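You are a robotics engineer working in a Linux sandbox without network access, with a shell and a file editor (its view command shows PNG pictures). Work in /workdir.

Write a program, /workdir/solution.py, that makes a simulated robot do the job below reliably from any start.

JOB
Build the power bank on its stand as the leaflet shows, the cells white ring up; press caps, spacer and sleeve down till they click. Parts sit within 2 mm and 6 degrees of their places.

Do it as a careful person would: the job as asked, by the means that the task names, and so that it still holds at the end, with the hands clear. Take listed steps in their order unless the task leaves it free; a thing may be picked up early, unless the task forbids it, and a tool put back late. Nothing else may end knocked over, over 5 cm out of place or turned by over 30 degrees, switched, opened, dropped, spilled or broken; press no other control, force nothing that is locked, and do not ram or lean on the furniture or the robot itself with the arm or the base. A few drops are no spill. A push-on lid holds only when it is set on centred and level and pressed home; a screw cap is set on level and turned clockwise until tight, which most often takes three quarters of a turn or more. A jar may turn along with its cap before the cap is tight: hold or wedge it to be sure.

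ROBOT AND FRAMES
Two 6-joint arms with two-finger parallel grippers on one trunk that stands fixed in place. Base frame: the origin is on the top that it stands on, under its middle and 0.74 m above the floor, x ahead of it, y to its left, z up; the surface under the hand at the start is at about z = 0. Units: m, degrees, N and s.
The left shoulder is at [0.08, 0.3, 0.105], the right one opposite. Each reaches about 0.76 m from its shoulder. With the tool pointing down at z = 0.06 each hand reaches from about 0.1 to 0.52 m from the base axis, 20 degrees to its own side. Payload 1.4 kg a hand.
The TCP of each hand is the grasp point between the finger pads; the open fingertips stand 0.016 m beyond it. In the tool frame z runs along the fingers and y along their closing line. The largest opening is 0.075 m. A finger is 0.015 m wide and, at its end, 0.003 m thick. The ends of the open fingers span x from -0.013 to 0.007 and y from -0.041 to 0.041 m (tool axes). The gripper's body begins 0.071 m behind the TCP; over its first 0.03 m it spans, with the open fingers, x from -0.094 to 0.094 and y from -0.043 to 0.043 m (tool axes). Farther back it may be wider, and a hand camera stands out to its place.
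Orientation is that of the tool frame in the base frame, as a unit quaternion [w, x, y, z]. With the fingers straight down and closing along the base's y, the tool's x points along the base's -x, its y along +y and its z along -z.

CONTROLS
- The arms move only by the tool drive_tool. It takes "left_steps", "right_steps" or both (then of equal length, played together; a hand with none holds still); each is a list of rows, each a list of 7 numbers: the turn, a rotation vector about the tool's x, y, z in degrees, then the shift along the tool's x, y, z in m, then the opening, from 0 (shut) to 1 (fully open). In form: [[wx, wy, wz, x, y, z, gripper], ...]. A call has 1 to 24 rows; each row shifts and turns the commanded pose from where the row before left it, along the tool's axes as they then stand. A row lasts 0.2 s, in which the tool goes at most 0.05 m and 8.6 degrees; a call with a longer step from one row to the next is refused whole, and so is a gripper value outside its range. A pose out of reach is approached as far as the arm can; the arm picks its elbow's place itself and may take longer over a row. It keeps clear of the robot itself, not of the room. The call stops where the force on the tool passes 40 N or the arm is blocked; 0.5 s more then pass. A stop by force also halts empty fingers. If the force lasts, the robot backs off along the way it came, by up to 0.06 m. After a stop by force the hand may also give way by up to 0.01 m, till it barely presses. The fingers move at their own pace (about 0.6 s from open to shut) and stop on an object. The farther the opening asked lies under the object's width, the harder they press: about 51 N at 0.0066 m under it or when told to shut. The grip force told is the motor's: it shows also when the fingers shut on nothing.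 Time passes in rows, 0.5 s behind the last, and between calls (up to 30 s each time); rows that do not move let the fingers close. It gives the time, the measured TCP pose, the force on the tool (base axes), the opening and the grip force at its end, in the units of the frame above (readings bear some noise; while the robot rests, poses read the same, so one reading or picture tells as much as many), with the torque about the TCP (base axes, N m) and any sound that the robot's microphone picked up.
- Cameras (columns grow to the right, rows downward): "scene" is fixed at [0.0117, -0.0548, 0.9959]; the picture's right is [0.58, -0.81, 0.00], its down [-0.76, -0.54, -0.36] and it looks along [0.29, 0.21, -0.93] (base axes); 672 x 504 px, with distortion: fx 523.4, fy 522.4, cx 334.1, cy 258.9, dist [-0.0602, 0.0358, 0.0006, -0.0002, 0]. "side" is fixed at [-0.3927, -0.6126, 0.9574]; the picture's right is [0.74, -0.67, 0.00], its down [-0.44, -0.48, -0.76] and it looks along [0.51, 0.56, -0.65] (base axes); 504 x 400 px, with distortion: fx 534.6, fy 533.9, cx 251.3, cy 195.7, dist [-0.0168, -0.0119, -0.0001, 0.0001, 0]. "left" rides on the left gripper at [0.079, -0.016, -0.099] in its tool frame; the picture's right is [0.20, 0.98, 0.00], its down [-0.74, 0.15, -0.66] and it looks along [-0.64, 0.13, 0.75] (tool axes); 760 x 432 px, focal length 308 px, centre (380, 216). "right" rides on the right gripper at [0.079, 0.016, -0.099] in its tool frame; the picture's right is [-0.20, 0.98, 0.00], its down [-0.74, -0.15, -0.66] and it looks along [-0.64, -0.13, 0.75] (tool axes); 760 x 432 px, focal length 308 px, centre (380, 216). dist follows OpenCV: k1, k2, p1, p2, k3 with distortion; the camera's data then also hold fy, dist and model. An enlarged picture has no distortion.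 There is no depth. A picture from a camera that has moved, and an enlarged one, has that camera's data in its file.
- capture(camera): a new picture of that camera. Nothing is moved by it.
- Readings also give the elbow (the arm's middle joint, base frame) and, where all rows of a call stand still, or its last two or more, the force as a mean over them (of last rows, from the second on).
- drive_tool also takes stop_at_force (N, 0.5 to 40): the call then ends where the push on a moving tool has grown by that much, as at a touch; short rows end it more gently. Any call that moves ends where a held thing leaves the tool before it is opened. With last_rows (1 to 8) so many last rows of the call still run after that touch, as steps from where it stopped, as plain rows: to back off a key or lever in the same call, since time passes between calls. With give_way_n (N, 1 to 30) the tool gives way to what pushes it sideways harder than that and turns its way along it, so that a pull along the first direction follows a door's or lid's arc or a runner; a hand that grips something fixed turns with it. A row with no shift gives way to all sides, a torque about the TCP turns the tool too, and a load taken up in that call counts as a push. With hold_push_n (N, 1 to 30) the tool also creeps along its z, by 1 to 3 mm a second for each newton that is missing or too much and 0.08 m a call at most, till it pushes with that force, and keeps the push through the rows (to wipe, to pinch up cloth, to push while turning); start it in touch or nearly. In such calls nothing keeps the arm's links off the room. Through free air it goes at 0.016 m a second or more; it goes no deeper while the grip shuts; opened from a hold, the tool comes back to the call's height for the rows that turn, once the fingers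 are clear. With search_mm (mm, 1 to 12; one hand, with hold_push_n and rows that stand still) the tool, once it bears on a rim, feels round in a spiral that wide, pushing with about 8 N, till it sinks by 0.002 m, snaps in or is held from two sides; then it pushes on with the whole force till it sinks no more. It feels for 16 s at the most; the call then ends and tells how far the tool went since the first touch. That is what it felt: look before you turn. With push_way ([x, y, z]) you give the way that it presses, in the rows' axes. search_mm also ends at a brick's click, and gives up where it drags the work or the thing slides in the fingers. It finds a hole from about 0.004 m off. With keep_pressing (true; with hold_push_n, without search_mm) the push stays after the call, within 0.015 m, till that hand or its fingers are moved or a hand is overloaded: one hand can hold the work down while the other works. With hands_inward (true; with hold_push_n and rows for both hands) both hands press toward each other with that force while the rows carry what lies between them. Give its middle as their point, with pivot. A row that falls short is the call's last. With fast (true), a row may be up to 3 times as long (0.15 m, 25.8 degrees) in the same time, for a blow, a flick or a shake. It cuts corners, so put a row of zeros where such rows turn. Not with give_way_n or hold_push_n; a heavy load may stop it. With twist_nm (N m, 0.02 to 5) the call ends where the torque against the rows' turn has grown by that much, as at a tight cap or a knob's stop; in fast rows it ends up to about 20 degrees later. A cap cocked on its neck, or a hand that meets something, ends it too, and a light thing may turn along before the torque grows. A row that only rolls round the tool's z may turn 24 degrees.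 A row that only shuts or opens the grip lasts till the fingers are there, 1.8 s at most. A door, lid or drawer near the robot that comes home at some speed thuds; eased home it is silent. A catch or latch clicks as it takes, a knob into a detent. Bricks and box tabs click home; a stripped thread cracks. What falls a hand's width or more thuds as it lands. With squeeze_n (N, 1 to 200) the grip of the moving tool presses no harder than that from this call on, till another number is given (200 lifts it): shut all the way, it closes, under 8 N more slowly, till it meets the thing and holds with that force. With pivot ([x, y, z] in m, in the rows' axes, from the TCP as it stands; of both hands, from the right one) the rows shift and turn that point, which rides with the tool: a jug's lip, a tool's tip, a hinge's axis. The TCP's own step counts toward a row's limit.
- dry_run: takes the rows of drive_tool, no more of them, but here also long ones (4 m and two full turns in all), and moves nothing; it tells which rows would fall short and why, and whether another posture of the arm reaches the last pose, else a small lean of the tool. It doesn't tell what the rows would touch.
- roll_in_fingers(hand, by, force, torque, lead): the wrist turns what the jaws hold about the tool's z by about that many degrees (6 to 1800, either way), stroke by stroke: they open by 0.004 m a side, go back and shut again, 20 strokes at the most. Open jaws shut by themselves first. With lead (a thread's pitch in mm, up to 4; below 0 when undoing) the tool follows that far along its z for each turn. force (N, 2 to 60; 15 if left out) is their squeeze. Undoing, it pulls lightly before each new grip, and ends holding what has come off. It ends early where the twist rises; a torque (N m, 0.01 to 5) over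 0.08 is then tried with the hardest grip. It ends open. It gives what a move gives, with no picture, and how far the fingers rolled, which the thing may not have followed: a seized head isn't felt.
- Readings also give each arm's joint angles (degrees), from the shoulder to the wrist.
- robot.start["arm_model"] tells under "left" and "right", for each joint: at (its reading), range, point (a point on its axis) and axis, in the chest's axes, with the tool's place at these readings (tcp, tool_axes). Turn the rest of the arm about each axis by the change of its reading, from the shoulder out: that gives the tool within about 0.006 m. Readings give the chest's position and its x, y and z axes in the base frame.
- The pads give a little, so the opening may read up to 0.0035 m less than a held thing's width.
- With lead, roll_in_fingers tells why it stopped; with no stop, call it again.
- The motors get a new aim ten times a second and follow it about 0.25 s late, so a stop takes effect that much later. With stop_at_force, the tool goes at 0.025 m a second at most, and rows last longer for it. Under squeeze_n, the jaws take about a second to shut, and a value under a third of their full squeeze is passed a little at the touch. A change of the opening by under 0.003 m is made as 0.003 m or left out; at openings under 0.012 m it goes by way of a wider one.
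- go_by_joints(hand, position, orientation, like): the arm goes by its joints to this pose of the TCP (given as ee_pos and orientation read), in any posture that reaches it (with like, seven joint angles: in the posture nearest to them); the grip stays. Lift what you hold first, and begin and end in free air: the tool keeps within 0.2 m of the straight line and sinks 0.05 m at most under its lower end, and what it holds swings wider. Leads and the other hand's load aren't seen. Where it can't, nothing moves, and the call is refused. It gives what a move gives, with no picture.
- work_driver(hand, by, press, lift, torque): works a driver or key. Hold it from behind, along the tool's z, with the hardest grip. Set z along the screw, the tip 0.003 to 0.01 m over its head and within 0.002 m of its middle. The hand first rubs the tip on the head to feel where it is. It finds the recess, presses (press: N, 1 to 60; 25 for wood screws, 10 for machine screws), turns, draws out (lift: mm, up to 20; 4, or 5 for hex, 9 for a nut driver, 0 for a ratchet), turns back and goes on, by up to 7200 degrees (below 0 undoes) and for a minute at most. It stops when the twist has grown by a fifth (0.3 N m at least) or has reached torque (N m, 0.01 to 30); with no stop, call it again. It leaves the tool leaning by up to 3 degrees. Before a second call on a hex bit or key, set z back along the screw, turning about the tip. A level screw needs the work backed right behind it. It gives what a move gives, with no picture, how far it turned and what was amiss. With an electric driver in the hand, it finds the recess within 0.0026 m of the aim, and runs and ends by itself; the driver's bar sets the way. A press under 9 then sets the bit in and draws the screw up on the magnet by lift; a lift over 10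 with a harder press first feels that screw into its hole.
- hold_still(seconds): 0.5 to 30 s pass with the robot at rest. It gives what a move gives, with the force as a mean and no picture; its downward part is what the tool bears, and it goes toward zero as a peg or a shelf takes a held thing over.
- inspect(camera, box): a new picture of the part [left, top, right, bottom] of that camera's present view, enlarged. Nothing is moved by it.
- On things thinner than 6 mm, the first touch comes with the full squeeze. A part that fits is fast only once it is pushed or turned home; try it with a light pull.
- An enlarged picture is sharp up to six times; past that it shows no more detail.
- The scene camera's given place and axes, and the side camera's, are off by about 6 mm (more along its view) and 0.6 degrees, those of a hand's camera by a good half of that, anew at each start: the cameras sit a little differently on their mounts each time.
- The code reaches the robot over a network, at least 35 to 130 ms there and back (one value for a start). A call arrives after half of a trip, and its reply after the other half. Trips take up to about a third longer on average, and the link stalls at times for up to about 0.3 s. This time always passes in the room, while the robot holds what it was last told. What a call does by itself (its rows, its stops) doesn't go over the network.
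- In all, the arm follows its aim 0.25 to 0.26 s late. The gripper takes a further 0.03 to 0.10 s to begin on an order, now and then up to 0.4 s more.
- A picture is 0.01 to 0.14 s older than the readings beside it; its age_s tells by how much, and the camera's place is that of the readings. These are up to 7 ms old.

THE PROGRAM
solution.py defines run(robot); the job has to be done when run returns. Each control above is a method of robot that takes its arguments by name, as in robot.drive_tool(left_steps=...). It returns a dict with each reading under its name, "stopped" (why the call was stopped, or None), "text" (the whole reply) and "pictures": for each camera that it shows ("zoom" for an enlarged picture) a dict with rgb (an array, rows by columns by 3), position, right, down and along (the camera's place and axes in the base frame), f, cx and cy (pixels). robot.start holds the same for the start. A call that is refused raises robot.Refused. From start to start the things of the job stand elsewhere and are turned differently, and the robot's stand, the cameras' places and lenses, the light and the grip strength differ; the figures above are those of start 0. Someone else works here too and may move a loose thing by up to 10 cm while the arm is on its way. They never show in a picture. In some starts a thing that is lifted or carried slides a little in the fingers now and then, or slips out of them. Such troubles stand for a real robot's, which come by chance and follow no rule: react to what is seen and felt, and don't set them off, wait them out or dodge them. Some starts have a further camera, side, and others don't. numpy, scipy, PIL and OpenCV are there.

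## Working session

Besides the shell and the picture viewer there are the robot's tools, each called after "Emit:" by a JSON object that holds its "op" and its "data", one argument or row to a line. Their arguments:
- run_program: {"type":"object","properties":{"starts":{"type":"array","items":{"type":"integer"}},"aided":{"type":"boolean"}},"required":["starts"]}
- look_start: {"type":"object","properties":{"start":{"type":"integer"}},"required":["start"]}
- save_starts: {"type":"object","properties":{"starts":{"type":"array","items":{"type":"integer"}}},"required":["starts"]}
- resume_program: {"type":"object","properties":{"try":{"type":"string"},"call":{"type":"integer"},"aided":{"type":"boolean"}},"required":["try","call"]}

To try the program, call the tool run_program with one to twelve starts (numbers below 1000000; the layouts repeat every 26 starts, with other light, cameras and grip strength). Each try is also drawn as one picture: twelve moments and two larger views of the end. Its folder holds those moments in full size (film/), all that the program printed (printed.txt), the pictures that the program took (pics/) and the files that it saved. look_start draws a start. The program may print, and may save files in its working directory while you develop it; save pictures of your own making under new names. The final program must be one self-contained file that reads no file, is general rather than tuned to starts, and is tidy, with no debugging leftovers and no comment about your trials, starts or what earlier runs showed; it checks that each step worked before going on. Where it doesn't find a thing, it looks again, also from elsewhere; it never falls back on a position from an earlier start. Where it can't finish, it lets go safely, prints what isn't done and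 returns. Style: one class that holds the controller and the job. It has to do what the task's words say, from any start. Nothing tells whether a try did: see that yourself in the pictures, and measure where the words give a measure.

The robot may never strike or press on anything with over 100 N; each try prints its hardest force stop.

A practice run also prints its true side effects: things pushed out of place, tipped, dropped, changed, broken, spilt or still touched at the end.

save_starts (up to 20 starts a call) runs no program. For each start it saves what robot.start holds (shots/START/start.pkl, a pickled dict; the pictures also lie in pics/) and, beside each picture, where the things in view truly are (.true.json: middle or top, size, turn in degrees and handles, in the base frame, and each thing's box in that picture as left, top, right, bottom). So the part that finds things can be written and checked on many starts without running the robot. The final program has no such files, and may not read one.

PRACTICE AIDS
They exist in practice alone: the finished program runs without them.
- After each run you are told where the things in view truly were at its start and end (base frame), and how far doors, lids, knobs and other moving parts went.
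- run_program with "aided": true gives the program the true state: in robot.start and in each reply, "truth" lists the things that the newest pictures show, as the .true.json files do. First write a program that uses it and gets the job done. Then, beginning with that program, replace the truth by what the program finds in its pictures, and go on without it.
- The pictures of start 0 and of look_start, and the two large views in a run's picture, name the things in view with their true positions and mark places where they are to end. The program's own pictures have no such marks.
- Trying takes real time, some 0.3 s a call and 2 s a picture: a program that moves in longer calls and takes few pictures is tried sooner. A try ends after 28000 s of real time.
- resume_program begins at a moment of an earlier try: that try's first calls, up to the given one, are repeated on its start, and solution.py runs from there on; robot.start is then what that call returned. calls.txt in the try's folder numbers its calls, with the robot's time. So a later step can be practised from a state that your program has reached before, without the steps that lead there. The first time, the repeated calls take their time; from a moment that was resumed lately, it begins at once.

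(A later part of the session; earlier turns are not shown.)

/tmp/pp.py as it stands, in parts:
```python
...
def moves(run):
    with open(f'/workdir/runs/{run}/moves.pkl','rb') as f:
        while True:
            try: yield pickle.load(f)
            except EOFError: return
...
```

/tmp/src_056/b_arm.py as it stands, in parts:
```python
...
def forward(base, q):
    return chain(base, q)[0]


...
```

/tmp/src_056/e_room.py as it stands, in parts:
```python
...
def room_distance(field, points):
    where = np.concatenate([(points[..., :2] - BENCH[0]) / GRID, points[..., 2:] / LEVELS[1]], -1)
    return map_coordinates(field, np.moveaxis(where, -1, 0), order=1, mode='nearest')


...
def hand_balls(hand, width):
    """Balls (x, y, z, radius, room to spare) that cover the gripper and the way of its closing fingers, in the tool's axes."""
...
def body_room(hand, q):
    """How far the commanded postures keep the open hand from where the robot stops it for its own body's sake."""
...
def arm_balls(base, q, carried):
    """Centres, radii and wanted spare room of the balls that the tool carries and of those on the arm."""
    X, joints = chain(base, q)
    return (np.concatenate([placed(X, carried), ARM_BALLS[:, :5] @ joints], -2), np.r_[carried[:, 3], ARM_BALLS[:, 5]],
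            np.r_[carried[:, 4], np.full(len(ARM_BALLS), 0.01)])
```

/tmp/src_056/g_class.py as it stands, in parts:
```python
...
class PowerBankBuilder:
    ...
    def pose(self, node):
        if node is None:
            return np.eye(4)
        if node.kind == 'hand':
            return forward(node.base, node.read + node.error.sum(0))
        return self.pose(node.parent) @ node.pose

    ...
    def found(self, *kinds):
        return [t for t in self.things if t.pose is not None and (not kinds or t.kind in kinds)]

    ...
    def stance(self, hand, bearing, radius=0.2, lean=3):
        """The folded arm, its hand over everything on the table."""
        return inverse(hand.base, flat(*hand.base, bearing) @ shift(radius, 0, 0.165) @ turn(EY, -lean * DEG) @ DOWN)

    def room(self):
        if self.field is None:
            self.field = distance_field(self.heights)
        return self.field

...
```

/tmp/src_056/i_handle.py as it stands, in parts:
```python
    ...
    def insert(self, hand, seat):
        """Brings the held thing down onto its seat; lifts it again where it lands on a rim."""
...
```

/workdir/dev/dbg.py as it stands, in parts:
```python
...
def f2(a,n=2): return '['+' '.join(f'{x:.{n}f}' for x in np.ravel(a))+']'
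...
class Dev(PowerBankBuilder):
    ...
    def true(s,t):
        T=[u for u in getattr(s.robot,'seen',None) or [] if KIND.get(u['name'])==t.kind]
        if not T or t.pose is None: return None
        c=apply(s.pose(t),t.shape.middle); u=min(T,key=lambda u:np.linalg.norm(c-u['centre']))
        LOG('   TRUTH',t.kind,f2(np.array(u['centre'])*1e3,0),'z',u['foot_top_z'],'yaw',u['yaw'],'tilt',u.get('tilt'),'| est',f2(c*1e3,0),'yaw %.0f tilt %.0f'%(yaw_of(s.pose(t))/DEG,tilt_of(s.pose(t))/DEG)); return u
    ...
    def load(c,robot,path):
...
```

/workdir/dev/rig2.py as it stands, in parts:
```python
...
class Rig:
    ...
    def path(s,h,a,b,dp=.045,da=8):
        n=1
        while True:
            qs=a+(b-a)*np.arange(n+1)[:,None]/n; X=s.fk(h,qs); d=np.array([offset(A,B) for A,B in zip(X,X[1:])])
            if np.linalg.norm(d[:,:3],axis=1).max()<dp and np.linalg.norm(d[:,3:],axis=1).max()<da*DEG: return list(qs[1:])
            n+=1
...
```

View /workdir/v/a.png

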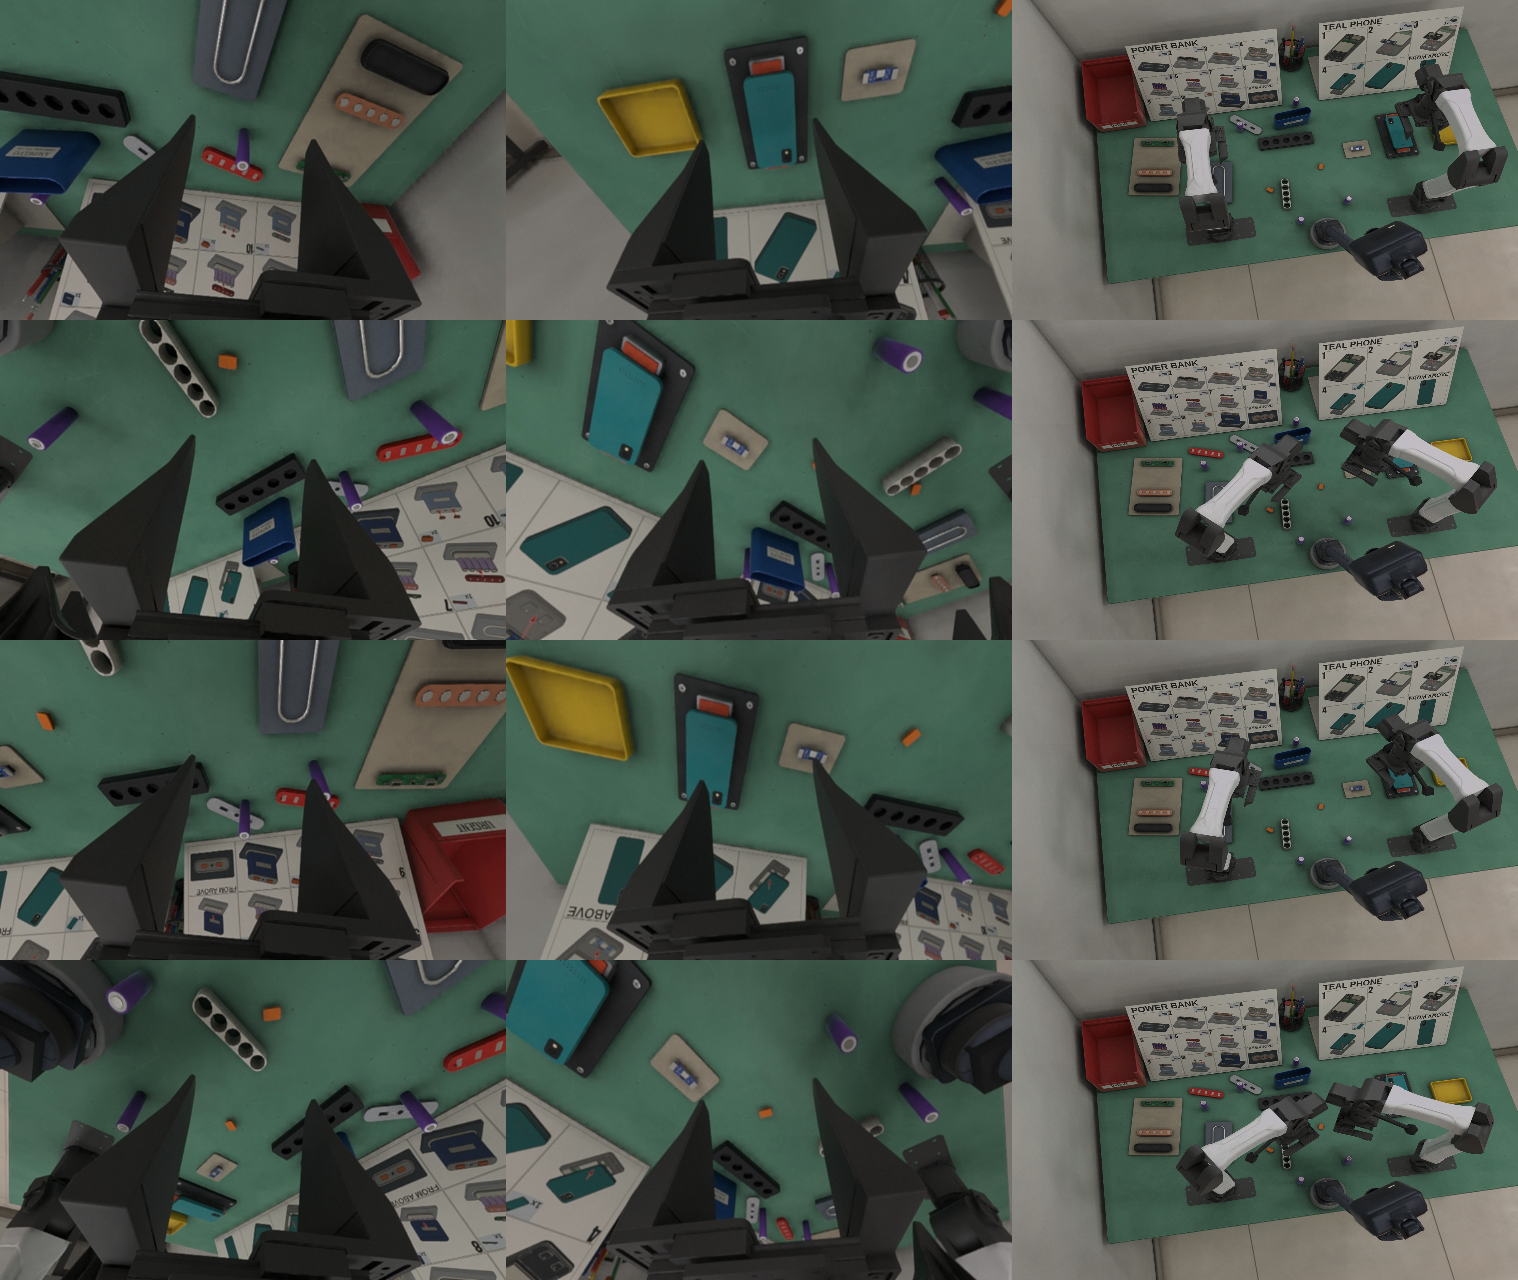

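```bash
cd /workdir; python3 - <<'E'
import sys; sys.path.insert(0,'dev')
from dbg import *
s=Dev.load(None,'runs/056_start125/state_search64.pkl')
h=s.hands[0]
for r in (.16,.2,.24):
  for lean in (3,-10,-20,-30):
    q=s.stance(h,0,r,lean); print(r,lean,f2(q/DEG,0),'%.3f'%body_room(h,q))
import json,glob
for k in range(26):
    T=json.load(open(glob.glob(f'shots/{k}/pics/*scene.true.json')[0]))
    T=T if isinstance(T,list) else T.get('things',T)
    for t in T:
        if 'stand' in t['name'] and 'phone' not in t['name']: print(k,f2(t['centre'][:2]),int(t['yaw']),end=' | ')
E
sed -n 1,400p src/d_vision.py | grep -n "def likely_places" -A32
```

```text
0.16 3 [0 -17 19 84 0 -0] 0.026
0.16 -10 [0 -6 13 92 0 -0] 0.024
0.16 -20 [0 2 10 98 0 -0] 0.020
0.16 -30 [0 10 7 103 0 -0] 0.015
0.2 3 [0 -8 13 83 0 -0] 0.045
0.2 -10 [0 3 5 92 0 -0] 0.038
0.2 -20 [0 11 -0 99 0 -0] 0.030
0.2 -30 [0 19 -4 105 0 -0] 0.020
0.24 3 [0 0 5 82 0 -0] 0.063
0.24 -10 [0 12 -5 93 0 -0] 0.049
0.24 -20 [0 20 -12 102 0 -0] 0.034
0.24 -30 [0 29 -18 109 0 -0] 0.016
0 [0.28 0.11] -171 | 1 [0.28 0.14] 89 | 2 [0.30 0.26] -92 | 3 [0.34 0.02] 171 | 4 [0.28 0.23] -18 | 5 [0.32 0.34] -91 | 6 [0.15 0.05] -100 | 7 [0.32 0.16] -81 | 8 [0.33 0.05] -94 | 9 [0.17 0.13] -121 | 10 [0.26 0.12] -85 | 11 [0.31 0.04] -77 | 12 [0.30 0.05] -86 | 13 [0.32 0.36] -83 | 14 [0.39 0.16] 84 | 15 [0.34 0.36] -88 | 16 [0.30 0.16] 86 | 17 [0.32 0.06] -85 | 18 [0.36 0.24] -59 | 19 [0.24 0.49] -103 | 20 [0.29 0.17] -86 | 21 [0.23 0.28] 172 | 22 [0.21 0.34] 94 | 23 [0.32 0.15] 98 | 24 [0.40 0.04] 24 | 25 [0.26 0.10] -90 | 272:def likely_places(view, eye, kind, rest, count):
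273-    """Places at which the resting thing's colour fills its outline and the bench shows round it, best first."""
274-    to_camera = inv(eye)
275-    corners = apply(rest, MODELS[kind].corners)
276-    low, high = corners.min(0), corners.max(0)
277-    size = (high - low)[:2] / 2
278-    heights = (0.8 * high[2], 0.45 * high[2]) if high[2] > 0.04 else (high[2],)
279-    scale = view.f / max(eye[2, 3], 0.1)
280-    kernel = cv2.getStructuringElement(cv2.MORPH_ELLIPSE, (2 * int(scale * min(0.013, size.min() * 1.15)) + 1,) * 2)
281-    ground = coloured(view, 'card') if low[2] > 0.01 and kind != 'stand' else coloured(view, 'card', 'table')
282-    tinted = coloured(view, kind)
283-    if kind == 'cell':  # from above, little but its white top shows
284-        own = (cv2.dilate(tinted.astype(np.uint8), kernel) > 0) & ~ground
285-    else:
286-        speck = np.ones((1, 1) if kind == 'spacer' else (2, 2), np.uint8)
287-        own = cv2.morphologyEx(cv2.morphologyEx(tinted.astype(np.uint8), cv2.MORPH_OPEN, speck), cv2.MORPH_CLOSE, kernel) > 0
288-    way = rays(view, np.argwhere(own[::2, ::2])[:, ::-1] * 2) @ eye[:3, :3].T
289-    way = way[way[:, 2] < -0.1]
290-    pitch = np.clip(size.min() / 3, 3 * MM, 7 * MM)
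291-    spots = np.rint((eye[:2, 3] + way[:, :2] * (heights[0] - eye[2, 3]) / way[:, 2:]) / pitch)
292-    spots = np.unique(spots @ [1, 1j]) * pitch
293-    spots = np.c_[spots.real, spots.imag, np.zeros(len(spots))]
294-    spots = spots[np.all((spots[:, :2] > BENCH[0]) & (spots[:, :2] < BENCH[1]), 1)]
295-    square = np.stack(np.meshgrid(np.linspace(-0.85, 0.85, 6), np.linspace(-0.7, 0.7, 3)), -1).reshape(-1, 2)
296-    border = np.array([(x, y) for x in np.linspace(-1, 1, 5) for y in (-1, 0, 1) if max(abs(x), abs(y)) == 1])
297-    within = np.vstack([np.c_[square * size, np.full(len(square), z)] for z in heights])
298-    around = [np.c_[border * (size + 7 * MM), np.full(len(border), z)] for z in (low[2], high[2])]
299-    yaws = np.arange(0, np.pi, 10 * DEG) if size.max() > 1.2 * size.min() else np.zeros(1)
300-    scores = np.zeros((len(spots), len(yaws)))
301-    middles = apply(to_camera, spots)[:, None].astype(np.float32)
302-    for k, yaw in enumerate(yaws):
303-        R = to_camera[:3, :3] @ rot(EZ * yaw)
304-        clear = np.any([lookup(view, ground, middles + ring @ R.T) for ring in around], 0).mean(1)
```

```bash
cd /workdir; python3 - <<'E'
import sys; sys.path.insert(0,'dev')
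from dbg import *
s=Dev.load(None,'runs/056_start125/state_search64.pkl')
for h in s.hands:
  side=np.sign(h.base[1])
  for inw,roll in ((60,90),(40,90),(0,90),(0,-90)):
    q=s.stance(h,-side*inw*DEG)+side*roll*DEG*np.eye(6)[5]; C=forward(h.base,q)@h.camera.pose
    print(h.name,inw,roll,'%.3f'%body_room(h,q),f2(C[:3,3]),f2(C[:3,2]))
E
grep -n "TROUBLE\|LOST\|INJECT\|WAYOUT\|PLAN\|IDENT" runs/056_start105/log.txt | cut -c1-150 | head -30
```

```text
left 60 90 0.117 [0.28 0.17 0.26] [-0.47 -0.47 -0.75]
left 40 90 0.117 [0.31 0.25 0.26] [-0.28 -0.60 -0.75]
left 0 90 0.117 [0.28 0.42 0.26] [0.17 -0.64 -0.75]
left 0 -90 0.117 [0.31 0.18 0.26] [-0.09 0.64 -0.76]
right 60 90 0.117 [0.28 -0.17 0.27] [-0.47 0.47 -0.75]
right 40 90 0.117 [0.31 -0.25 0.27] [-0.28 0.60 -0.75]
right 0 90 0.117 [0.28 -0.43 0.27] [0.17 0.64 -0.75]
right 0 -90 0.117 [0.32 -0.17 0.27] [-0.09 -0.64 -0.76]
114:36 PLAN foot cap [194 350 13] tilt 0 left w29 skew [0 0] tip [0 0 3] lean -0 roll -0 cost 0.5 seat 0/-1
164:76 PLAN plate [249 338 13] tilt 0 left w21 skew [0 0] tip [0 0 -1] lean -0 roll 0 cost 0.0 seat 0/-1
179:88 INJECT plate ['move', 'travel'] 26 44
180:88 LOST plate [324 224 65]
182:88 TROUBLE injected drop
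239:107 IDENT True
243:107 PLAN plate [307 248 4] tilt 19 left w21 skew [0 0] tip [0 0 1] lean 17 roll 19 cost 2.7 seat 0/-1
254:116 LOST plate [308 248 5]
255:116 TROUBLE the plate was not gripped well
310:136 IDENT True
314:136 PLAN plate [308 248 5] tilt 18 left w21 skew [0 0] tip [0 0 1] lean -21 roll 18 cost 4.4 seat 0/1
366:165 PLAN spacer [441 -141 0] tilt 0 right w22 skew [0 0] tip [0 0 11] lean 20 roll -0 cost 3.9 seat 0/1
380:174 INJECT spacer ['move', 'travel'] 15 20
381:174 LOST spacer [443 -116 67]
383:174 TROUBLE injected drop
386:178 TROUBLE the right arm is blocked
389:182 TROUBLE the right arm is blocked
392:186 TROUBLE the right arm is blocked
395:190 TROUBLE the right arm is blocked
398:194 TROUBLE the right arm is blocked
401:198 TROUBLE the right arm is blocked
404:202 TROUBLE the right arm is blocked
407:206 TROUBLE the right arm is blocked
410:210 TROUBLE the right arm is blocked
```

```bash
cd /workdir; sed -n 366,395p runs/056_start105/log.txt | cut -c1-200; python3 - <<'E'
import sys; sys.path.insert(0,'dev')
from dbg import *
f=open('runs/056_start105/moves.pkl','rb')
while True:
    try: m=pickle.load(f)
    except EOFError: break
    if 170<=m['n']<=184: print(m['n'],m['hand'],m['who'][:3],len(m['aims']),'r0',f2(m['r0']/DEG,0),'a0',f2(m['a0']/DEG,0),'aN',f2(m['aims'][-1]/DEG,0),'r1',f2(m['r1']/DEG,0),f2(m['F'],0))
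E
```

```text
165 PLAN spacer [441 -141 0] tilt 0 right w22 skew [0 0] tip [0 0 11] lean 20 roll -0 cost 3.9 seat 0/1
165 route left 0.0 [-14 -7 41 30 -8 13 30 -8 13]
166    mv l 15 t266 d [43.9 -1.3 -28.7 31.1 17.3 107.5] miss [0.00 0.08 -0.34 0.26 0.10 -0.30] F [0.2 -0.4 -0.9]
166 route right 0.0 [-60 -8 13 21 22 -1 21 22 -1]
167    mv r 23 t272 d [81.2 30.2 -14.1 -31.6 9.6 -23.2] miss [0.21 0.07 0.10 -0.55 -0.26 0.22] F [-1.8 -0.9 -0.5]
168 observe spacer right f307 OK m1.00 s0.92 [4.9 8.0 -0.4 0.2 0.0 0.3]
169    mv r 5 t274 d [1.0 1.4 4.0 -5.0 0.0 0.7] miss [-0.12 0.13 -0.55 0.68 -0.04 0.16] F [0.1 0.9 1.0]
170 observe spacer right f546 OK m0.99 s1.00 [0.3 -0.1 -0.1 0.5 -0.2 -0.2]
171    mv r 9 t276 d [-0.1 1.4 4.1 -5.7 0.4 -0.1] miss [-0.18 -0.11 0.19 0.00 -0.10 -0.00] F [0.7 0.4 0.4]
171 lowered [1.37 -1.14 -0.26 0.11 0.10 0.19]
172 width spacer 21.60
173    mv r 6 t280 d [0.0 -1.4 -3.8 5.2 0.0 0.0] miss [-0.00 1.04 -0.19 0.05 0.00 0.10] F [0.5 -0.3 -1.5]
173 route right 0.0 [22 24 -3 55 49 -54 55 55 -58]
   TEXT stopped in row 6 (right hand): the held thing left the tool; the commanded pose is now the measured one
174 INJECT spacer ['move', 'travel'] 15 20
174 LOST spacer [443 -116 67]
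174    mv r 20 t282 d [33.1 30.0 -60.1 30.9 3.7 -10.4] miss [-30.72 -29.68 51.15 -22.92 -3.37 9.84] F [-2.4 -0.7 -1.3]
174 TROUBLE injected drop
174 route right 0.0 [24 25 -6 -60 -8 13 -60 -8 13]
178    mv r 23 t295 d [-84.1 -33.3 19.0 29.3 -9.3 23.1] miss [84.20 32.18 -18.54 -30.14 8.60 -22.30] F [-3.2 0.8 0.1]
178 TROUBLE the right arm is blocked
178 route right 0.0 [24 24 -6 -60 -8 13 -60 -8 13]
182    mv r 23 t309 d [-84.2 -32.2 18.5 30.1 -8.6 22.3] miss [84.40 32.18 -17.74 -31.04 8.70 -22.20] F [-3.2 0.4 -0.1]
182 TROUBLE the right arm is blocked
182 route right 0.0 [24 24 -5 -60 -8 13 -60 -8 13]
186    mv r 23 t323 d [-84.4 -32.2 17.7 31.0 -8.7 22.2] miss [84.30 32.28 -17.94 -30.44 8.80 -22.30] F [-2.8 -1.1 -0.3]
186 TROUBLE the right arm is blocked
186 route right 0.0 [24 24 -5 -60 -8 13 -60 -8 13]
190    mv r 23 t337 d [-84.3 -32.3 17.9 30.4 -8.8 22.3] miss [84.00 31.68 -17.14 -31.04 9.10 -22.40] F [-2.2 0.6 -1.0]
190 TROUBLE the right arm is blocked
171 right ['send', 'follow', 'follow'] 9 r0 [22 24 2 46 9 -22] a0 [22 25 3 45 9 -22] aN [21 26 7 40 10 -23] r1 [22 25 6 40 9 -22] [1 0 0]
172 right ['send', 'grip', 'close_on'] 1 r0 [22 25 6 40 9 -22] a0 [21 26 7 40 10 -23] aN [21 26 7 40 10 -23] r1 [22 25 6 40 9 -23] [0 1 4]
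173 right ['send', 'follow', 'follow'] 6 r0 [22 25 6 40 9 -23] a0 [21 26 7 40 10 -23] aN [22 23 1 46 9 -23] r1 [22 25 2 45 9 -22] [0 -0 -2]
176 right ['send', 'follow', 'follow'] 23 r0 [24 25 -6 53 9 -23] a0 [55 50 -55 79 13 -34] aN [-60 -9 13 83 -0 0] r1 [-131 -13 23 76 3 -30] [2 -0 -1]
178 right ['send', 'follow', 'follow'] 23 r0 [-131 -13 23 76 3 -30] a0 [-60 -9 13 83 -0 0] aN [55 50 -55 79 13 -34] r1 [24 24 -6 52 9 -22] [-3 1 0]
180 right ['send', 'follow', 'follow'] 23 r0 [24 24 -6 52 9 -22] a0 [55 50 -55 79 13 -34] aN [-60 -9 13 83 -0 0] r1 [-131 -12 22 76 3 -29] [1 0 -2]
182 right ['send', 'follow', 'follow'] 23 r0 [-131 -12 22 76 3 -29] a0 [-60 -9 13 83 -0 0] aN [55 50 -55 79 13 -34] r1 [24 24 -5 52 9 -22] [-3 0 -0]
184 right ['send', 'follow', 'follow'] 23 r0 [24 24 -5 52 9 -22] a0 [55 50 -55 79 13 -34] aN [-60 -9 13 83 -0 0] r1 [-131 -12 22 76 3 -29] [1 1 -1]
```

```bash
cd /workdir; for s in 104 129; do n=$(grep -n "is blocked" runs/056_start$s/log.txt | head -1 | cut -d: -f1); sed -n "$((n-7)),$((n))p" runs/056_start$s/log.txt | cut -c1-190; echo; done; grep -n "TROUBLE\|LOST\|INJECT\|WAYOUT\|PLAN\|IDENT\|TRUTH" runs/056_start112/log.txt | cut -c1-170 | tail -42
```

```text
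375 observe bridge left f307 OK m1.00 s0.70 [2.7 -1.3 -0.0 -0.0 -0.0 0.5]
376    mv l 5 t586 d [0.9 1.4 4.3 -4.6 0.1 0.1] miss [-0.61 -1.74 -2.52 0.18 1.89 0.02] F [-0.4 -3.3 11.4]
377 observe bridge left f620 OK m1.00 s0.66 [-0.2 1.0 -2.4 0.8 -0.3 0.0]
378    mv l 13 t589 d [0.5 2.3 2.1 0.3 -1.7 -0.1] miss [-0.78 -1.80 -1.52 -1.00 1.20 -0.06] F [0.1 -3.3 8.7]
379    mv l 13 t592 d [0.8 1.8 1.5 1.0 -1.2 0.1] miss [-0.79 -1.68 -1.68 -1.01 0.39 0.04] F [0.0 -4.4 9.2]
380    mv l 13 t596 d [0.8 1.7 1.7 1.0 -0.4 -0.0] miss [-0.89 -1.67 -1.58 -1.11 0.29 0.14] F [0.1 -5.6 8.1]
382    mv l 13 t600 d [0.9 2.6 4.6 -2.8 -0.3 -0.1] miss [-0.99 -2.56 -4.38 2.49 0.69 -0.06] F [-1.6 -4.3 7.6]
382 TROUBLE the left arm is blocked

325    mv l 41 t545 d [59.3 -1.1 12.9 -13.6 0.5 -114.2] miss [-1.06 -0.50 -0.91 -0.26 -1.14 0.23] F [-0.1 -2.3 7.2]
326 observe board left f307 OK m1.00 s1.00 [-1.0 -1.0 -1.1 0.2 0.2 0.6]
327    mv l 5 t547 d [0.9 2.1 4.5 -4.7 1.0 -0.9] miss [-0.80 -2.85 -2.25 -1.21 -0.43 -0.07] F [-3.7 -2.6 15.2]
328 observe board left f660 OK m0.94 s1.00 [0.1 -0.1 -0.5 0.2 0.5 0.2]
329    mv l 13 t550 d [1.0 3.1 2.1 1.3 0.2 0.1] miss [-0.99 -3.15 -1.96 -1.22 -0.18 -0.22] F [-2.8 -2.6 13.9]
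330    mv l 13 t554 d [1.0 3.1 2.0 1.2 0.2 0.2] miss [-0.99 -3.15 -1.96 -1.23 -0.38 -0.42] F [-2.3 -1.8 14.6]
332    mv l 13 t558 d [1.0 3.1 2.0 1.2 0.4 0.4] miss [-1.09 -3.15 -2.06 -1.23 -0.38 -0.52] F [-3.3 -3.0 14.9]
332 TROUBLE the left arm is blocked

486:231 PLAN cell [457 -108 0] tilt 0 right w18 skew [0 0] tip [2 0 50] lean 20 roll -0 cost 3.5 seat 0/1
688:292 PLAN cell [4 -155 0] tilt 0 right w18 skew [0 0] tip [3 0 51] lean 30 roll -0 cost 4.7 seat -21/1
757:320 PLAN cell [132 -33 9] tilt 90 right w18 skew [0 0] tip [-6 0 56] lean -0 roll -0 cost 24.3 aside
775:335 PLAN cell [226 13 9] tilt 90 right w18 skew [0 0] tip [-5 0 52] lean 40 roll 0 cost 23.1 aside
793:351 PLAN cell [229 13 0] tilt 0 right w18 skew [0 0] tip [1 0 50] lean 10 roll 0 cost 2.1 seat -42/1
848:370 PLAN bridge [363 232 5] tilt 0 left w25 skew [0 0] tip [0 0 3] lean 0 roll -0 cost 0.9 seat 0/-1
929:401 PLAN board [411 255 13] tilt 0 left w18 skew [0 0] tip [0 0 -1] lean 10 roll -0 cost 1.1 seat 0/-1
943:410 INJECT board ['move', 'travel'] 6 16
944:410 LOST board [390 199 110]
946:410 TROUBLE injected drop
965:   TRUTH board [404 239 18] z [0.013, 0.023] yaw -95.0 tilt 0 | est [408 253 10] yaw -91 tilt 3
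998:430 IDENT True
999:   TRUTH board [404 239 18] z [0.013, 0.023] yaw -95.0 tilt 0 | est [405 253 17] yaw -93 tilt 1
1003:430 PLAN board [405 253 12] tilt 1 left w18 skew [0 0] tip [0 0 -2] lean -1 roll -1 cost 4.1 seat 0/-1
1022:441 LOST board [276 72 134]
1024:441 TROUBLE the left arm was stopped: stopped in row 1 (left hand): the held thing left the tool; the commanded pose is now the measured one
1047:   TRUTH board [281 55 6] z [-0.005, 0.016] yaw -98.0 tilt 126 | est [287 74 8] yaw -98 tilt 115
1078:461 IDENT False
1079:   TRUTH board [281 55 6] z [-0.005, 0.016] yaw -98.0 tilt 126 | est [285 74 6] yaw -98 tilt 125
1102:   TRUTH board [281 55 6] z [-0.005, 0.016] yaw -98.0 tilt 126 | est [283 66 24] yaw -101 tilt 110
1133:481 IDENT False
1134:   TRUTH board [281 55 6] z [-0.005, 0.016] yaw -98.0 tilt 126 | est [281 66 6] yaw -101 tilt 125
1164:   TRUTH board [281 55 6] z [-0.005, 0.016] yaw -98.0 tilt 126 | est [290 76 8] yaw -101 tilt 121
1195:502 IDENT False
1196:   TRUTH board [281 55 6] z [-0.005, 0.016] yaw -98.0 tilt 126 | est [290 76 8] yaw -101 tilt 121
1252:557 TROUBLE no board is in sight
1277:   TRUTH board [281 55 6] z [-0.005, 0.016] yaw -98.0 tilt 126 | est [288 74 10] yaw -103 tilt 124
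1308:578 IDENT False
1309:   TRUTH board [281 55 6] z [-0.005, 0.016] yaw -98.0 tilt 126 | est [286 69 6] yaw -97 tilt 127
1332:   TRUTH board [281 55 6] z [-0.005, 0.016] yaw -98.0 tilt 126 | est [287 74 9] yaw 84 tilt 119
1365:598 IDENT True
1366:   TRUTH board [281 55 6] z [-0.005, 0.016] yaw -98.0 tilt 126 | est [285 66 6] yaw 83 tilt 124
1370:598 PLAN board [289 66 8] tilt 124 left w2 skew [0 0] tip [0 -3 5] lean 1 roll 34 cost 36.1 aside
1377:603 LOST board [285 66 6]
1378:603 TROUBLE the board is not where it was
1401:   TRUTH board [281 55 6] z [-0.005, 0.016] yaw -98.0 tilt 126 | est [287 68 7] yaw -99 tilt 117
1434:623 IDENT True
1435:   TRUTH board [281 55 6] z [-0.005, 0.016] yaw -98.0 tilt 126 | est [287 68 6] yaw -96 tilt 129
1439:623 PLAN board [291 68 9] tilt 129 left w2 skew [0 0] tip [0 -1 5] lean 15 roll 39 cost 38.2 aside
1444:625 LOST board [287 68 6]
1445:625 TROUBLE the board is not where it was
1533:718 TROUBLE no board is in sight
```

```bash
cd /workdir; grep -n "PLAN bridge" runs/056_start104/log.txt | cut -c1-170; grep -n "PLAN board" runs/056_start129/log.txt | cut -c1-170; python3 dev/show.py 056_start104 375,377 "cols=2,gamma=.8"; cp v/a.png v/b.png; python3 dev/show.py 056_start129 326,328 "cols=2,gamma=.8"; python3 -c "
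import cv2,numpy as np
a,b=cv2.imread('v/b.png'),cv2.imread('v/a.png'); cv2.imwrite('v/a.png',np.vstack([a,b]))"
```

```text
885:373 PLAN bridge [469 295 0] tilt 0 left w25 skew [0 0] tip [32 0 4] lean 10 roll -0 cost 10.4 seat 0/1
914:396 PLAN bridge [469 295 0] tilt 0 left w25 skew [0 0] tip [0 0 5] lean 20 roll -0 cost 13.6 seat 0/1
972:423 PLAN bridge [457 266 0] tilt 1 left w25 skew [0 0] tip [0 0 5] lean 20 roll -1 cost 2.8 seat 0/1
1046:456 PLAN bridge [436 265 -0] tilt 1 left w25 skew [0 0] tip [0 0 4] lean -10 roll -1 cost 4.4 seat 0/1
736:323 PLAN board [364 293 13] tilt 0 left w18 skew [0 0] tip [0 0 -2] lean 0 roll 0 cost 0.0 seat 0/-1
759:345 PLAN board [365 293 13] tilt 0 left w18 skew [0 0] tip [0 0 -2] lean 0 roll -0 cost 0.0 seat 0/-1
```

View /workdir/v/a.png

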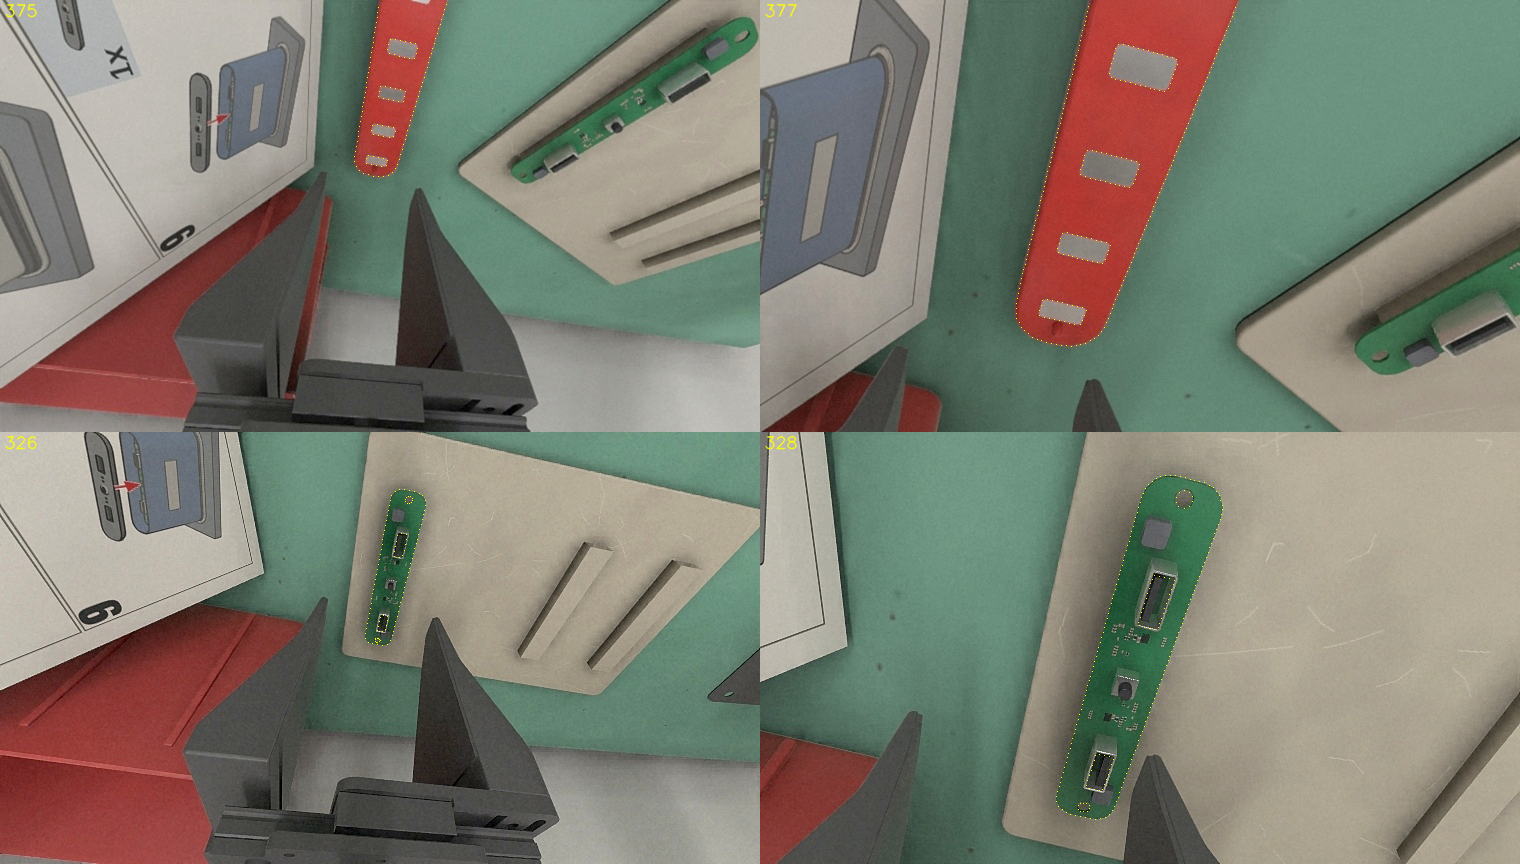

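```bash
cd /workdir; ls runs/056_start129/state* | xargs -n1 basename | tr '\n' ' '; sed -n 736,745p runs/056_start129/log.txt | cut -c1-170; python3 - <<'E'
import sys; sys.path.insert(0,'dev')
from dbg import *
import json
for run,st,n in (('056_start129','bridge1',327),('056_start104','cell5',376)):
    s=Dev.load(None,f'runs/{run}/state_{st}.pkl'); h=s.hands[0]
    f=open(f'runs/{run}/moves.pkl','rb')
    while True:
        m=pickle.load(f)
        if m['n']==n: break
    q=m['r1']; carried=hand_balls(h,.045)
    c,r,sp=arm_balls(h.base,q+h.error.sum(0),carried)
    d=room_distance(s.room(),c)+.005-r
    k=np.argsort(d)[:4]; print(run,f2(q/DEG,0),f2(forward(h.base,q+h.error.sum(0))[:3,3],3)); 
    for j in k: print(j,f2(c[j],3),'%.3f %.3f'%(r[j],d[j]))
    H=s.heights; x=COLUMNS[:,0,0]; y=COLUMNS[0,:,1]
    for i in range(len(x)-1,0,-3):
        if .33<x[i]<.62: print('%.2f'%x[i],' '.join('%3s'%('%d'%(100*H[i,j]+.5) if H[i,j]<9 else '-') for j in range(len(y)-1,0,-3) if .2<y[j]<.56))
    print('    ',' '.join('%3d'%(100*y[j]) for j in range(len(y)-1,0,-3) if .2<y[j]<.56))
E
python3 -c "
import json,glob
for k in (25,0):
  T=json.load(open(glob.glob(f'/workdir/shots/{k}/pics/*scene.true.json')[0]))
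  T=T if isinstance(T,list) else T.get('things',T)
  for t in T:
    if any(w in t['name'] for w in ('bin','leaf','card','tray','cup','pot')): print(k,{a:b for a,b in t.items() if a not in('box',)})
" | cut -c1-250
```

```text
state_board1.pkl state_bridge1.pkl state_cell1.pkl state_cell2.pkl state_cell3.pkl state_cell4.pkl state_cell5.pkl state_dustcap1.pkl state_dustcap2.pkl state_footcap1.pkl state_plate1.pkl state_search345.pkl state_search36.pkl state_search531.pkl state_sleeve1.pkl state_spacer1.pkl state_survey.pkl state_topcap1.pkl 323 PLAN board [364 293 13] tilt 0 left w18 skew [0 0] tip [0 0 -2] lean 0 roll 0 cost 0.0 seat 0/-1
323 route left 0.0 [-51 2 -11 9 10 16 9 10 16]
325    mv l 41 t545 d [59.3 -1.1 12.9 -13.6 0.5 -114.2] miss [-1.06 -0.50 -0.91 -0.26 -1.14 0.23] F [-0.1 -2.3 7.2]
326 observe board left f307 OK m1.00 s1.00 [-1.0 -1.0 -1.1 0.2 0.2 0.6]
327    mv l 5 t547 d [0.9 2.1 4.5 -4.7 1.0 -0.9] miss [-0.80 -2.85 -2.25 -1.21 -0.43 -0.07] F [-3.7 -2.6 15.2]
328 observe board left f660 OK m0.94 s1.00 [0.1 -0.1 -0.5 0.2 0.5 0.2]
329    mv l 13 t550 d [1.0 3.1 2.1 1.3 0.2 0.1] miss [-0.99 -3.15 -1.96 -1.22 -0.18 -0.22] F [-2.8 -2.6 13.9]
330    mv l 13 t554 d [1.0 3.1 2.0 1.2 0.2 0.2] miss [-0.99 -3.15 -1.96 -1.23 -0.38 -0.42] F [-2.3 -1.8 14.6]
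332    mv l 13 t558 d [1.0 3.1 2.0 1.2 0.4 0.4] miss [-1.09 -3.15 -2.06 -1.23 -0.38 -0.52] F [-3.3 -3.0 14.9]
332 TROUBLE the left arm is blocked
056_start129 [8 8 17 57 0 -77] [0.384 0.288 0.075]
31 [0.427 0.362 0.129] 0.014 0.028
28 [0.421 0.328 0.111] 0.011 0.029
33 [0.416 0.291 0.128] 0.014 0.030
32 [0.422 0.327 0.129] 0.014 0.033
0.60   -   -   -   -   -   -   -   -   -   -   -   -   -   -   -   -   -   -   -   -
0.58   -   -   -   -   -   -   -   -   -   -   -   -   -   -   -   -   -   -   -   -
0.57   -   -   -   -   -   -   -   -   -   -   -   -   -   -   -   0   -   -   -   -
0.55   -   -   -   -   -   -   -   -   -   -   -   -   -   -   -   -   -   1   -   -
0.53   -   -   -   -   -   -   -   -   -   -   -   -   -   -   -   -   7   6   -   -
0.51   -   -   -   -   -   -   -   -   -   -   -   -   -   -   -   -   -   -   9   -
0.49   -   -   -   -   -   -   -   -   -   -   -   -   -   -   -   -   -  15  14   -
0.48   -   -   -   -   -   -   -   -   -   -   -   -   -   0   -   -   -   -   -  10
0.46   -   -   -   -   -   -   -   -   -   -   -   -   -   0   5   -   -   -  23   -
0.44   -   -   -   -   7   0   0   0   -   -   -   -   -   0   0   0   0   0   0   0
0.42   -   -   -   -   -   0   0   0   0   0   0   0   0   0   0   0   0   0   0   0
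0.40   -   -   -   -   -   0   0   0   0   0   0   0   0   0   0   0   0   0   0   0
0.39   -   -   -   -   0   0   0   0   0   0   0   0   0   0   0   0   0   0   0   0
0.37   -   -   -   -   0   0   0   0   0   0   0   0   0   0   0   0   0   0   0   0
0.35   -   -   -   -   0   0   0   0   0   0   0   0   0   0   0   0   0   0   0   0
0.33   -   -   -   -   0   0   0   0   0   0   0   0   0   0   0   0   0   0   0   0
      54  52  50  49  47  45  43  41  40  38  36  34  32  31  29  27  25  23  22  20
056_start104 [6 31 -12 67 11 -83] [0.483 0.329 0.062]
28 [0.513 0.367 0.105] 0.011 0.003
32 [0.515 0.363 0.123] 0.014 0.004
31 [0.514 0.397 0.130] 0.014 0.006
18 [0.508 0.329 0.049] 0.002 0.008
0.60   -   -   -   -   -   -   -   -   -   -   7   -   -   -   -   -   -   -   -   -
0.58   -   -   -   -   -   -   -   -   -   -   7   -   -   -   -   -   -   -   -   4
0.57   -   -   -   -   -   -   -   -   -   -   -   -   -   -   -   -   -   -   -   2
0.55   -   -   -   -   -   -   -   -   -   -   -   -   -   -   -   -   -   -   -   -
0.53   -   -   -   -   -   -   -   -   -   -   0   -   -   -   -   -   -   -   -   -
0.51   -   -   -   -   -   -   -   -   -   -   0   -   -   -   -   -   -   -   -   -
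0.49   -   0   -   -   -   -   -   -   -   0   0   0   0   0   0   0   0   0   0   0
0.48   -   0   0   0   0   0   0   0   0   0   0   0   0   0   0   0   0   0   0   0
0.46   -   0   0   0   0   0   0   0   0   0   0   0   0   0   0   0   0   0   0   0
0.44   -   0   0   0   0   0   0   0   0   0   0   0   0   0   0   0   0   0   0   0
0.42   -   0   0   0   0   0   0   0   0   0   0   0   0   0   0   0   0   0   0   0
0.40   -   0   0   0   0   0   1   0   0   0   0   0   0   0   0   0   0   0   0   0
0.39   -   0   0   0   0   0   0   0   0   0   0   0   0   0   0   0   0   0   0   0
0.37   -   0   0   0   0   0   0   0   0   0   0   0   0   0   0   0   0   0   0   0
0.35   -   0   0   0   0   0   0   0   0   0   0   0   0   0   0   0   0   0   0   0
0.33   -   0   0   0   0   0   0   0   0   0   0   0   0   0   0   0   0   0   0   0
      54  52  50  49  47  45  43  41  40  38  36  34  32  31  29  27  25  23  22  20
25 {'name': 'red parts bin', 'centre': [0.545, 0.397, 0.063], 'size': [0.15, 0.235, 0.125], 'yaw': -94.0, 'tilt': 0, 'foot_top_z': [0.0, 0.125], 'handles': [[0.43, 0.405, 0.065]]}
```

```bash
cd /workdir; python3 - <<'E'
import sys; sys.path.insert(0,'dev')
from dbg import *
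s=Dev.load(None,'runs/056_start129/state_search345.pkl')
v=s.views[-1]; im=np.clip(v.image*.9,0,255).astype(np.uint8)[100:1000,150:1300]
a=np.clip(s.views[0].image*.9,0,255).astype(np.uint8)
cv2.imwrite('v/a.png',im[...,::-1])
for t in s.found(): print(t.kind,f2(s.pose(t)[:3,3],3),end='; ')
E
grep -n "^32[3-7] " runs/056_start129/calls.txt | cut -c1-200; sed -n 745,768p runs/056_start129/log.txt | grep -v observe | cut -c1-170
```

```text
stand [0.251 0.093 0.000]; plate [0.251 0.092 0.019]; sleeve [0.161 -0.167 0.015]; top cap [0.046 0.141 0.001]; bridge [0.252 0.093 0.080]; board [0.365 0.293 0.013]; spacer [0.251 0.092 0.021]; holder [0.284 -0.106 -0.001]; foot cap [0.251 0.093 0.014]; dust cap [0.193 -0.017 0.000]; dust cap [0.243 -0.220 0.000]; cell [0.251 0.093 0.023]; cell [0.250 0.050 0.023]; cell [0.252 0.114 0.022]; cell [0.251 0.071 0.023]; cell [0.253 0.135 0.023]; 323:323 535.0 s inspect
324:324 541.2 s drive_tool
325:325 545.1 s drive_tool
326:326 545.2 s inspect
327:327 547.0 s drive_tool
332 TROUBLE the left arm is blocked
332 route left 0.0 [8 8 17 15 -8 13 15 -8 13]
333    mv l 15 t562 d [7.2 -16.5 -4.4 25.3 -0.1 77.0] miss [-0.50 -0.12 0.06 -0.14 -0.00 -0.90] F [-0.9 0.0 -1.6]
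SNAP search345 345
345 PLAN board [365 293 13] tilt 0 left w18 skew [0 0] tip [0 0 -2] lean 0 roll -0 cost 0.0 seat 0/-1
345 route left 0.0 [15 -8 13 -7 8 18 -7 8 18]
346    mv l 24 t569 d [-21.9 16.0 5.1 -19.1 0.5 88.2] miss [0.26 0.35 -0.26 0.08 0.18 0.39] F [-0.2 0.6 0.5]
348    mv l 4 t571 d [-0.3 0.7 4.5 -5.6 0.1 0.3] miss [-0.20 -0.22 -0.03 0.01 0.12 0.02] F [0.5 -0.1 0.6]
350    mv l 9 t574 d [-0.2 1.9 3.8 -5.6 0.4 -0.6] miss [-0.16 -0.32 0.13 -0.22 -0.21 -0.02] F [-0.1 -0.3 1.7]
350 lowered [-1.52 0.72 -0.98 -0.42 -0.21 0.15]
351    mv l 13 t577 d [0.0 0.2 0.0 0.0 0.0 0.0] miss [0.00 0.01 0.00 0.00 0.00 0.00] F [-0.9 0.1 -0.7]
```

View /workdir/v/a.png

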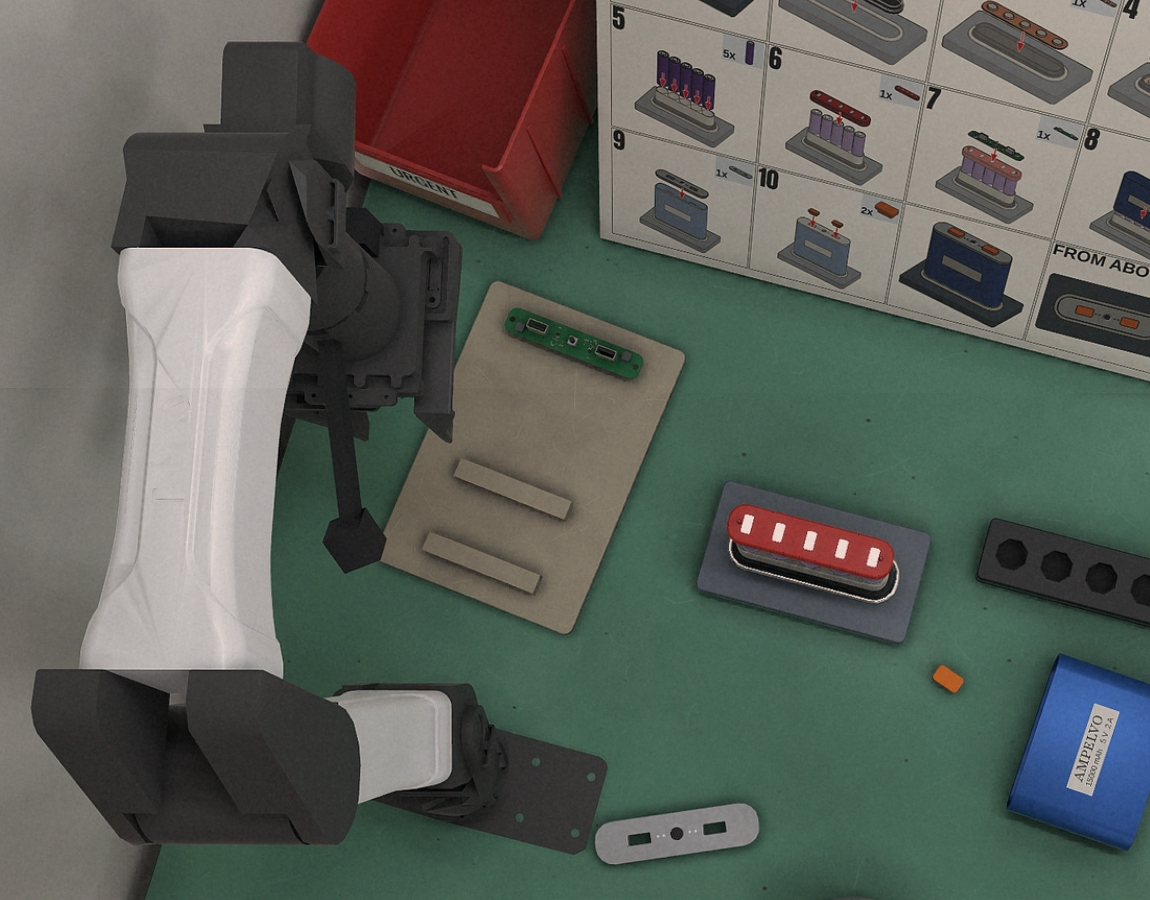

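```bash
cd /workdir; python3 - <<'E'
import json,glob,collections
c=collections.defaultdict(list)
for k in range(26):
  seen={}
  for f in glob.glob(f'/workdir/shots/{k}/pics/*.true.json'):
    T=json.load(open(f)); T=T if isinstance(T,list) else T.get('things',T)
    for t in T: seen[t['name']]=t
  for n,t in seen.items(): c[n].append((k,t))
for n,l in c.items():
    t=l[0][1]
    if t['foot_top_z'][1]>.028 or len(l)<20: print(n,len(l),t['size'],t['foot_top_z'],'x %.2f..%.2f y %.2f..%.2f'%(min(u['centre'][0] for _,u in l),max(u['centre'][0] for _,u in l),min(u['centre'][1] for _,u in l),max(u['centre'][1] for _,u in l)))
E
grep -n "^COLOURS" -A22 src/d_vision.py; grep -n "^def coloured" -A16 src/d_vision.py
```

```text
purple round cell 26 [0.018, 0.018, 0.065] [0.0, 0.065] x 0.08..0.47 y -0.19..0.34
blue metal sleeve 26 [0.113, 0.029, 0.086] [0.0, 0.086] x 0.14..0.47 y -0.28..0.38
teal phone back 16 [0.058, 0.124, 0.008] [0.027, 0.035] x 0.32..0.32 y -0.39..-0.19
long parts board 9 [0.15, 0.218, 0.013] [0.0, 0.013] x 0.19..0.34 y 0.23..0.70
red parts bin 1 [0.15, 0.235, 0.125] [0.0, 0.125] x 0.55..0.55 y 0.40..0.40
238:COLOURS = {
239-    'table': ((-0.56, -0.24), (-0.3, -0.09), (35, 255)),
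240-    'card': ((0.03, 0.24), (-0.33, -0.1), (45, 230)),
241-    'stand': ((-0.17, -0.035), (0.02, 0.16), (50, 170)),
242-    'holder': ((-0.12, 0.12), (-0.12, 0.12), (0, 80)),
243-    'foot cap': ((-0.2, 0.2), (-0.25, 0.2), (0, 62)),
244-    'plate': ((0.26, 0.65), (-0.55, -0.17), (60, 400)),
245-    'spacer': ((-0.1, 0.09), (-0.14, 0.02), (105, 400)),
246-    'cell': ((0.05, 0.8), (0.35, 1.3), (35, 400)),
247-    'bridge': ((0.8, 2.5), (-0.45, 0.25), (55, 400)),
248-    'board': ((-1.3, -0.45), (-0.7, -0.31), (35, 200)),
249-    'sleeve': ((-1.6, -0.25), (0.17, 1.0), (25, 400)),
250-    'top cap': ((-0.07, 0.05), (-0.045, 0.06), (100, 400)),
251-    'dust cap': ((0.42, 1.0), (-1.6, -0.65), (70, 400)),
252-}
253-BENCH = np.array([[-0.1, -0.62], [0.64, 0.82]])
254-
255-
256-def coloured(view, *names):
257-    """Mask of the pixels that have one of the named colours."""
258-    if not hasattr(view, 'tints'):
259-        r, g, b = cv2.split(cv2.GaussianBlur(view.image, (0, 0), 0.8) + 1)
260-        view.tints = cv2.merge([np.log(r / g), np.log(b / g), np.maximum(np.maximum(r, g), b)])
256:def coloured(view, *names):
257-    """Mask of the pixels that have one of the named colours."""
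258-    if not hasattr(view, 'tints'):
259-        r, g, b = cv2.split(cv2.GaussianBlur(view.image, (0, 0), 0.8) + 1)
260-        view.tints = cv2.merge([np.log(r / g), np.log(b / g), np.maximum(np.maximum(r, g), b)])
261-    return np.any([cv2.inRange(view.tints, *np.transpose(COLOURS[name])) for name in names], 0)
262-
263-
264-def lookup(view, mask, points):
265-    """The mask's value at points given in the camera's axes; 0 outside the view."""
266-    scale = view.f / np.maximum(points[..., 2], 1e-3)
267-    u, v = (np.rint(points[..., k] * scale + view.centre[k]).astype(int) for k in (0, 1))
268-    within = (u >= 0) & (v >= 0) & (u < mask.shape[1]) & (v < mask.shape[0]) & (points[..., 2] > 0.02)
269-    return within * mask[v * within, u * within]
270-
271-
272-def likely_places(view, eye, kind, rest, count):
```

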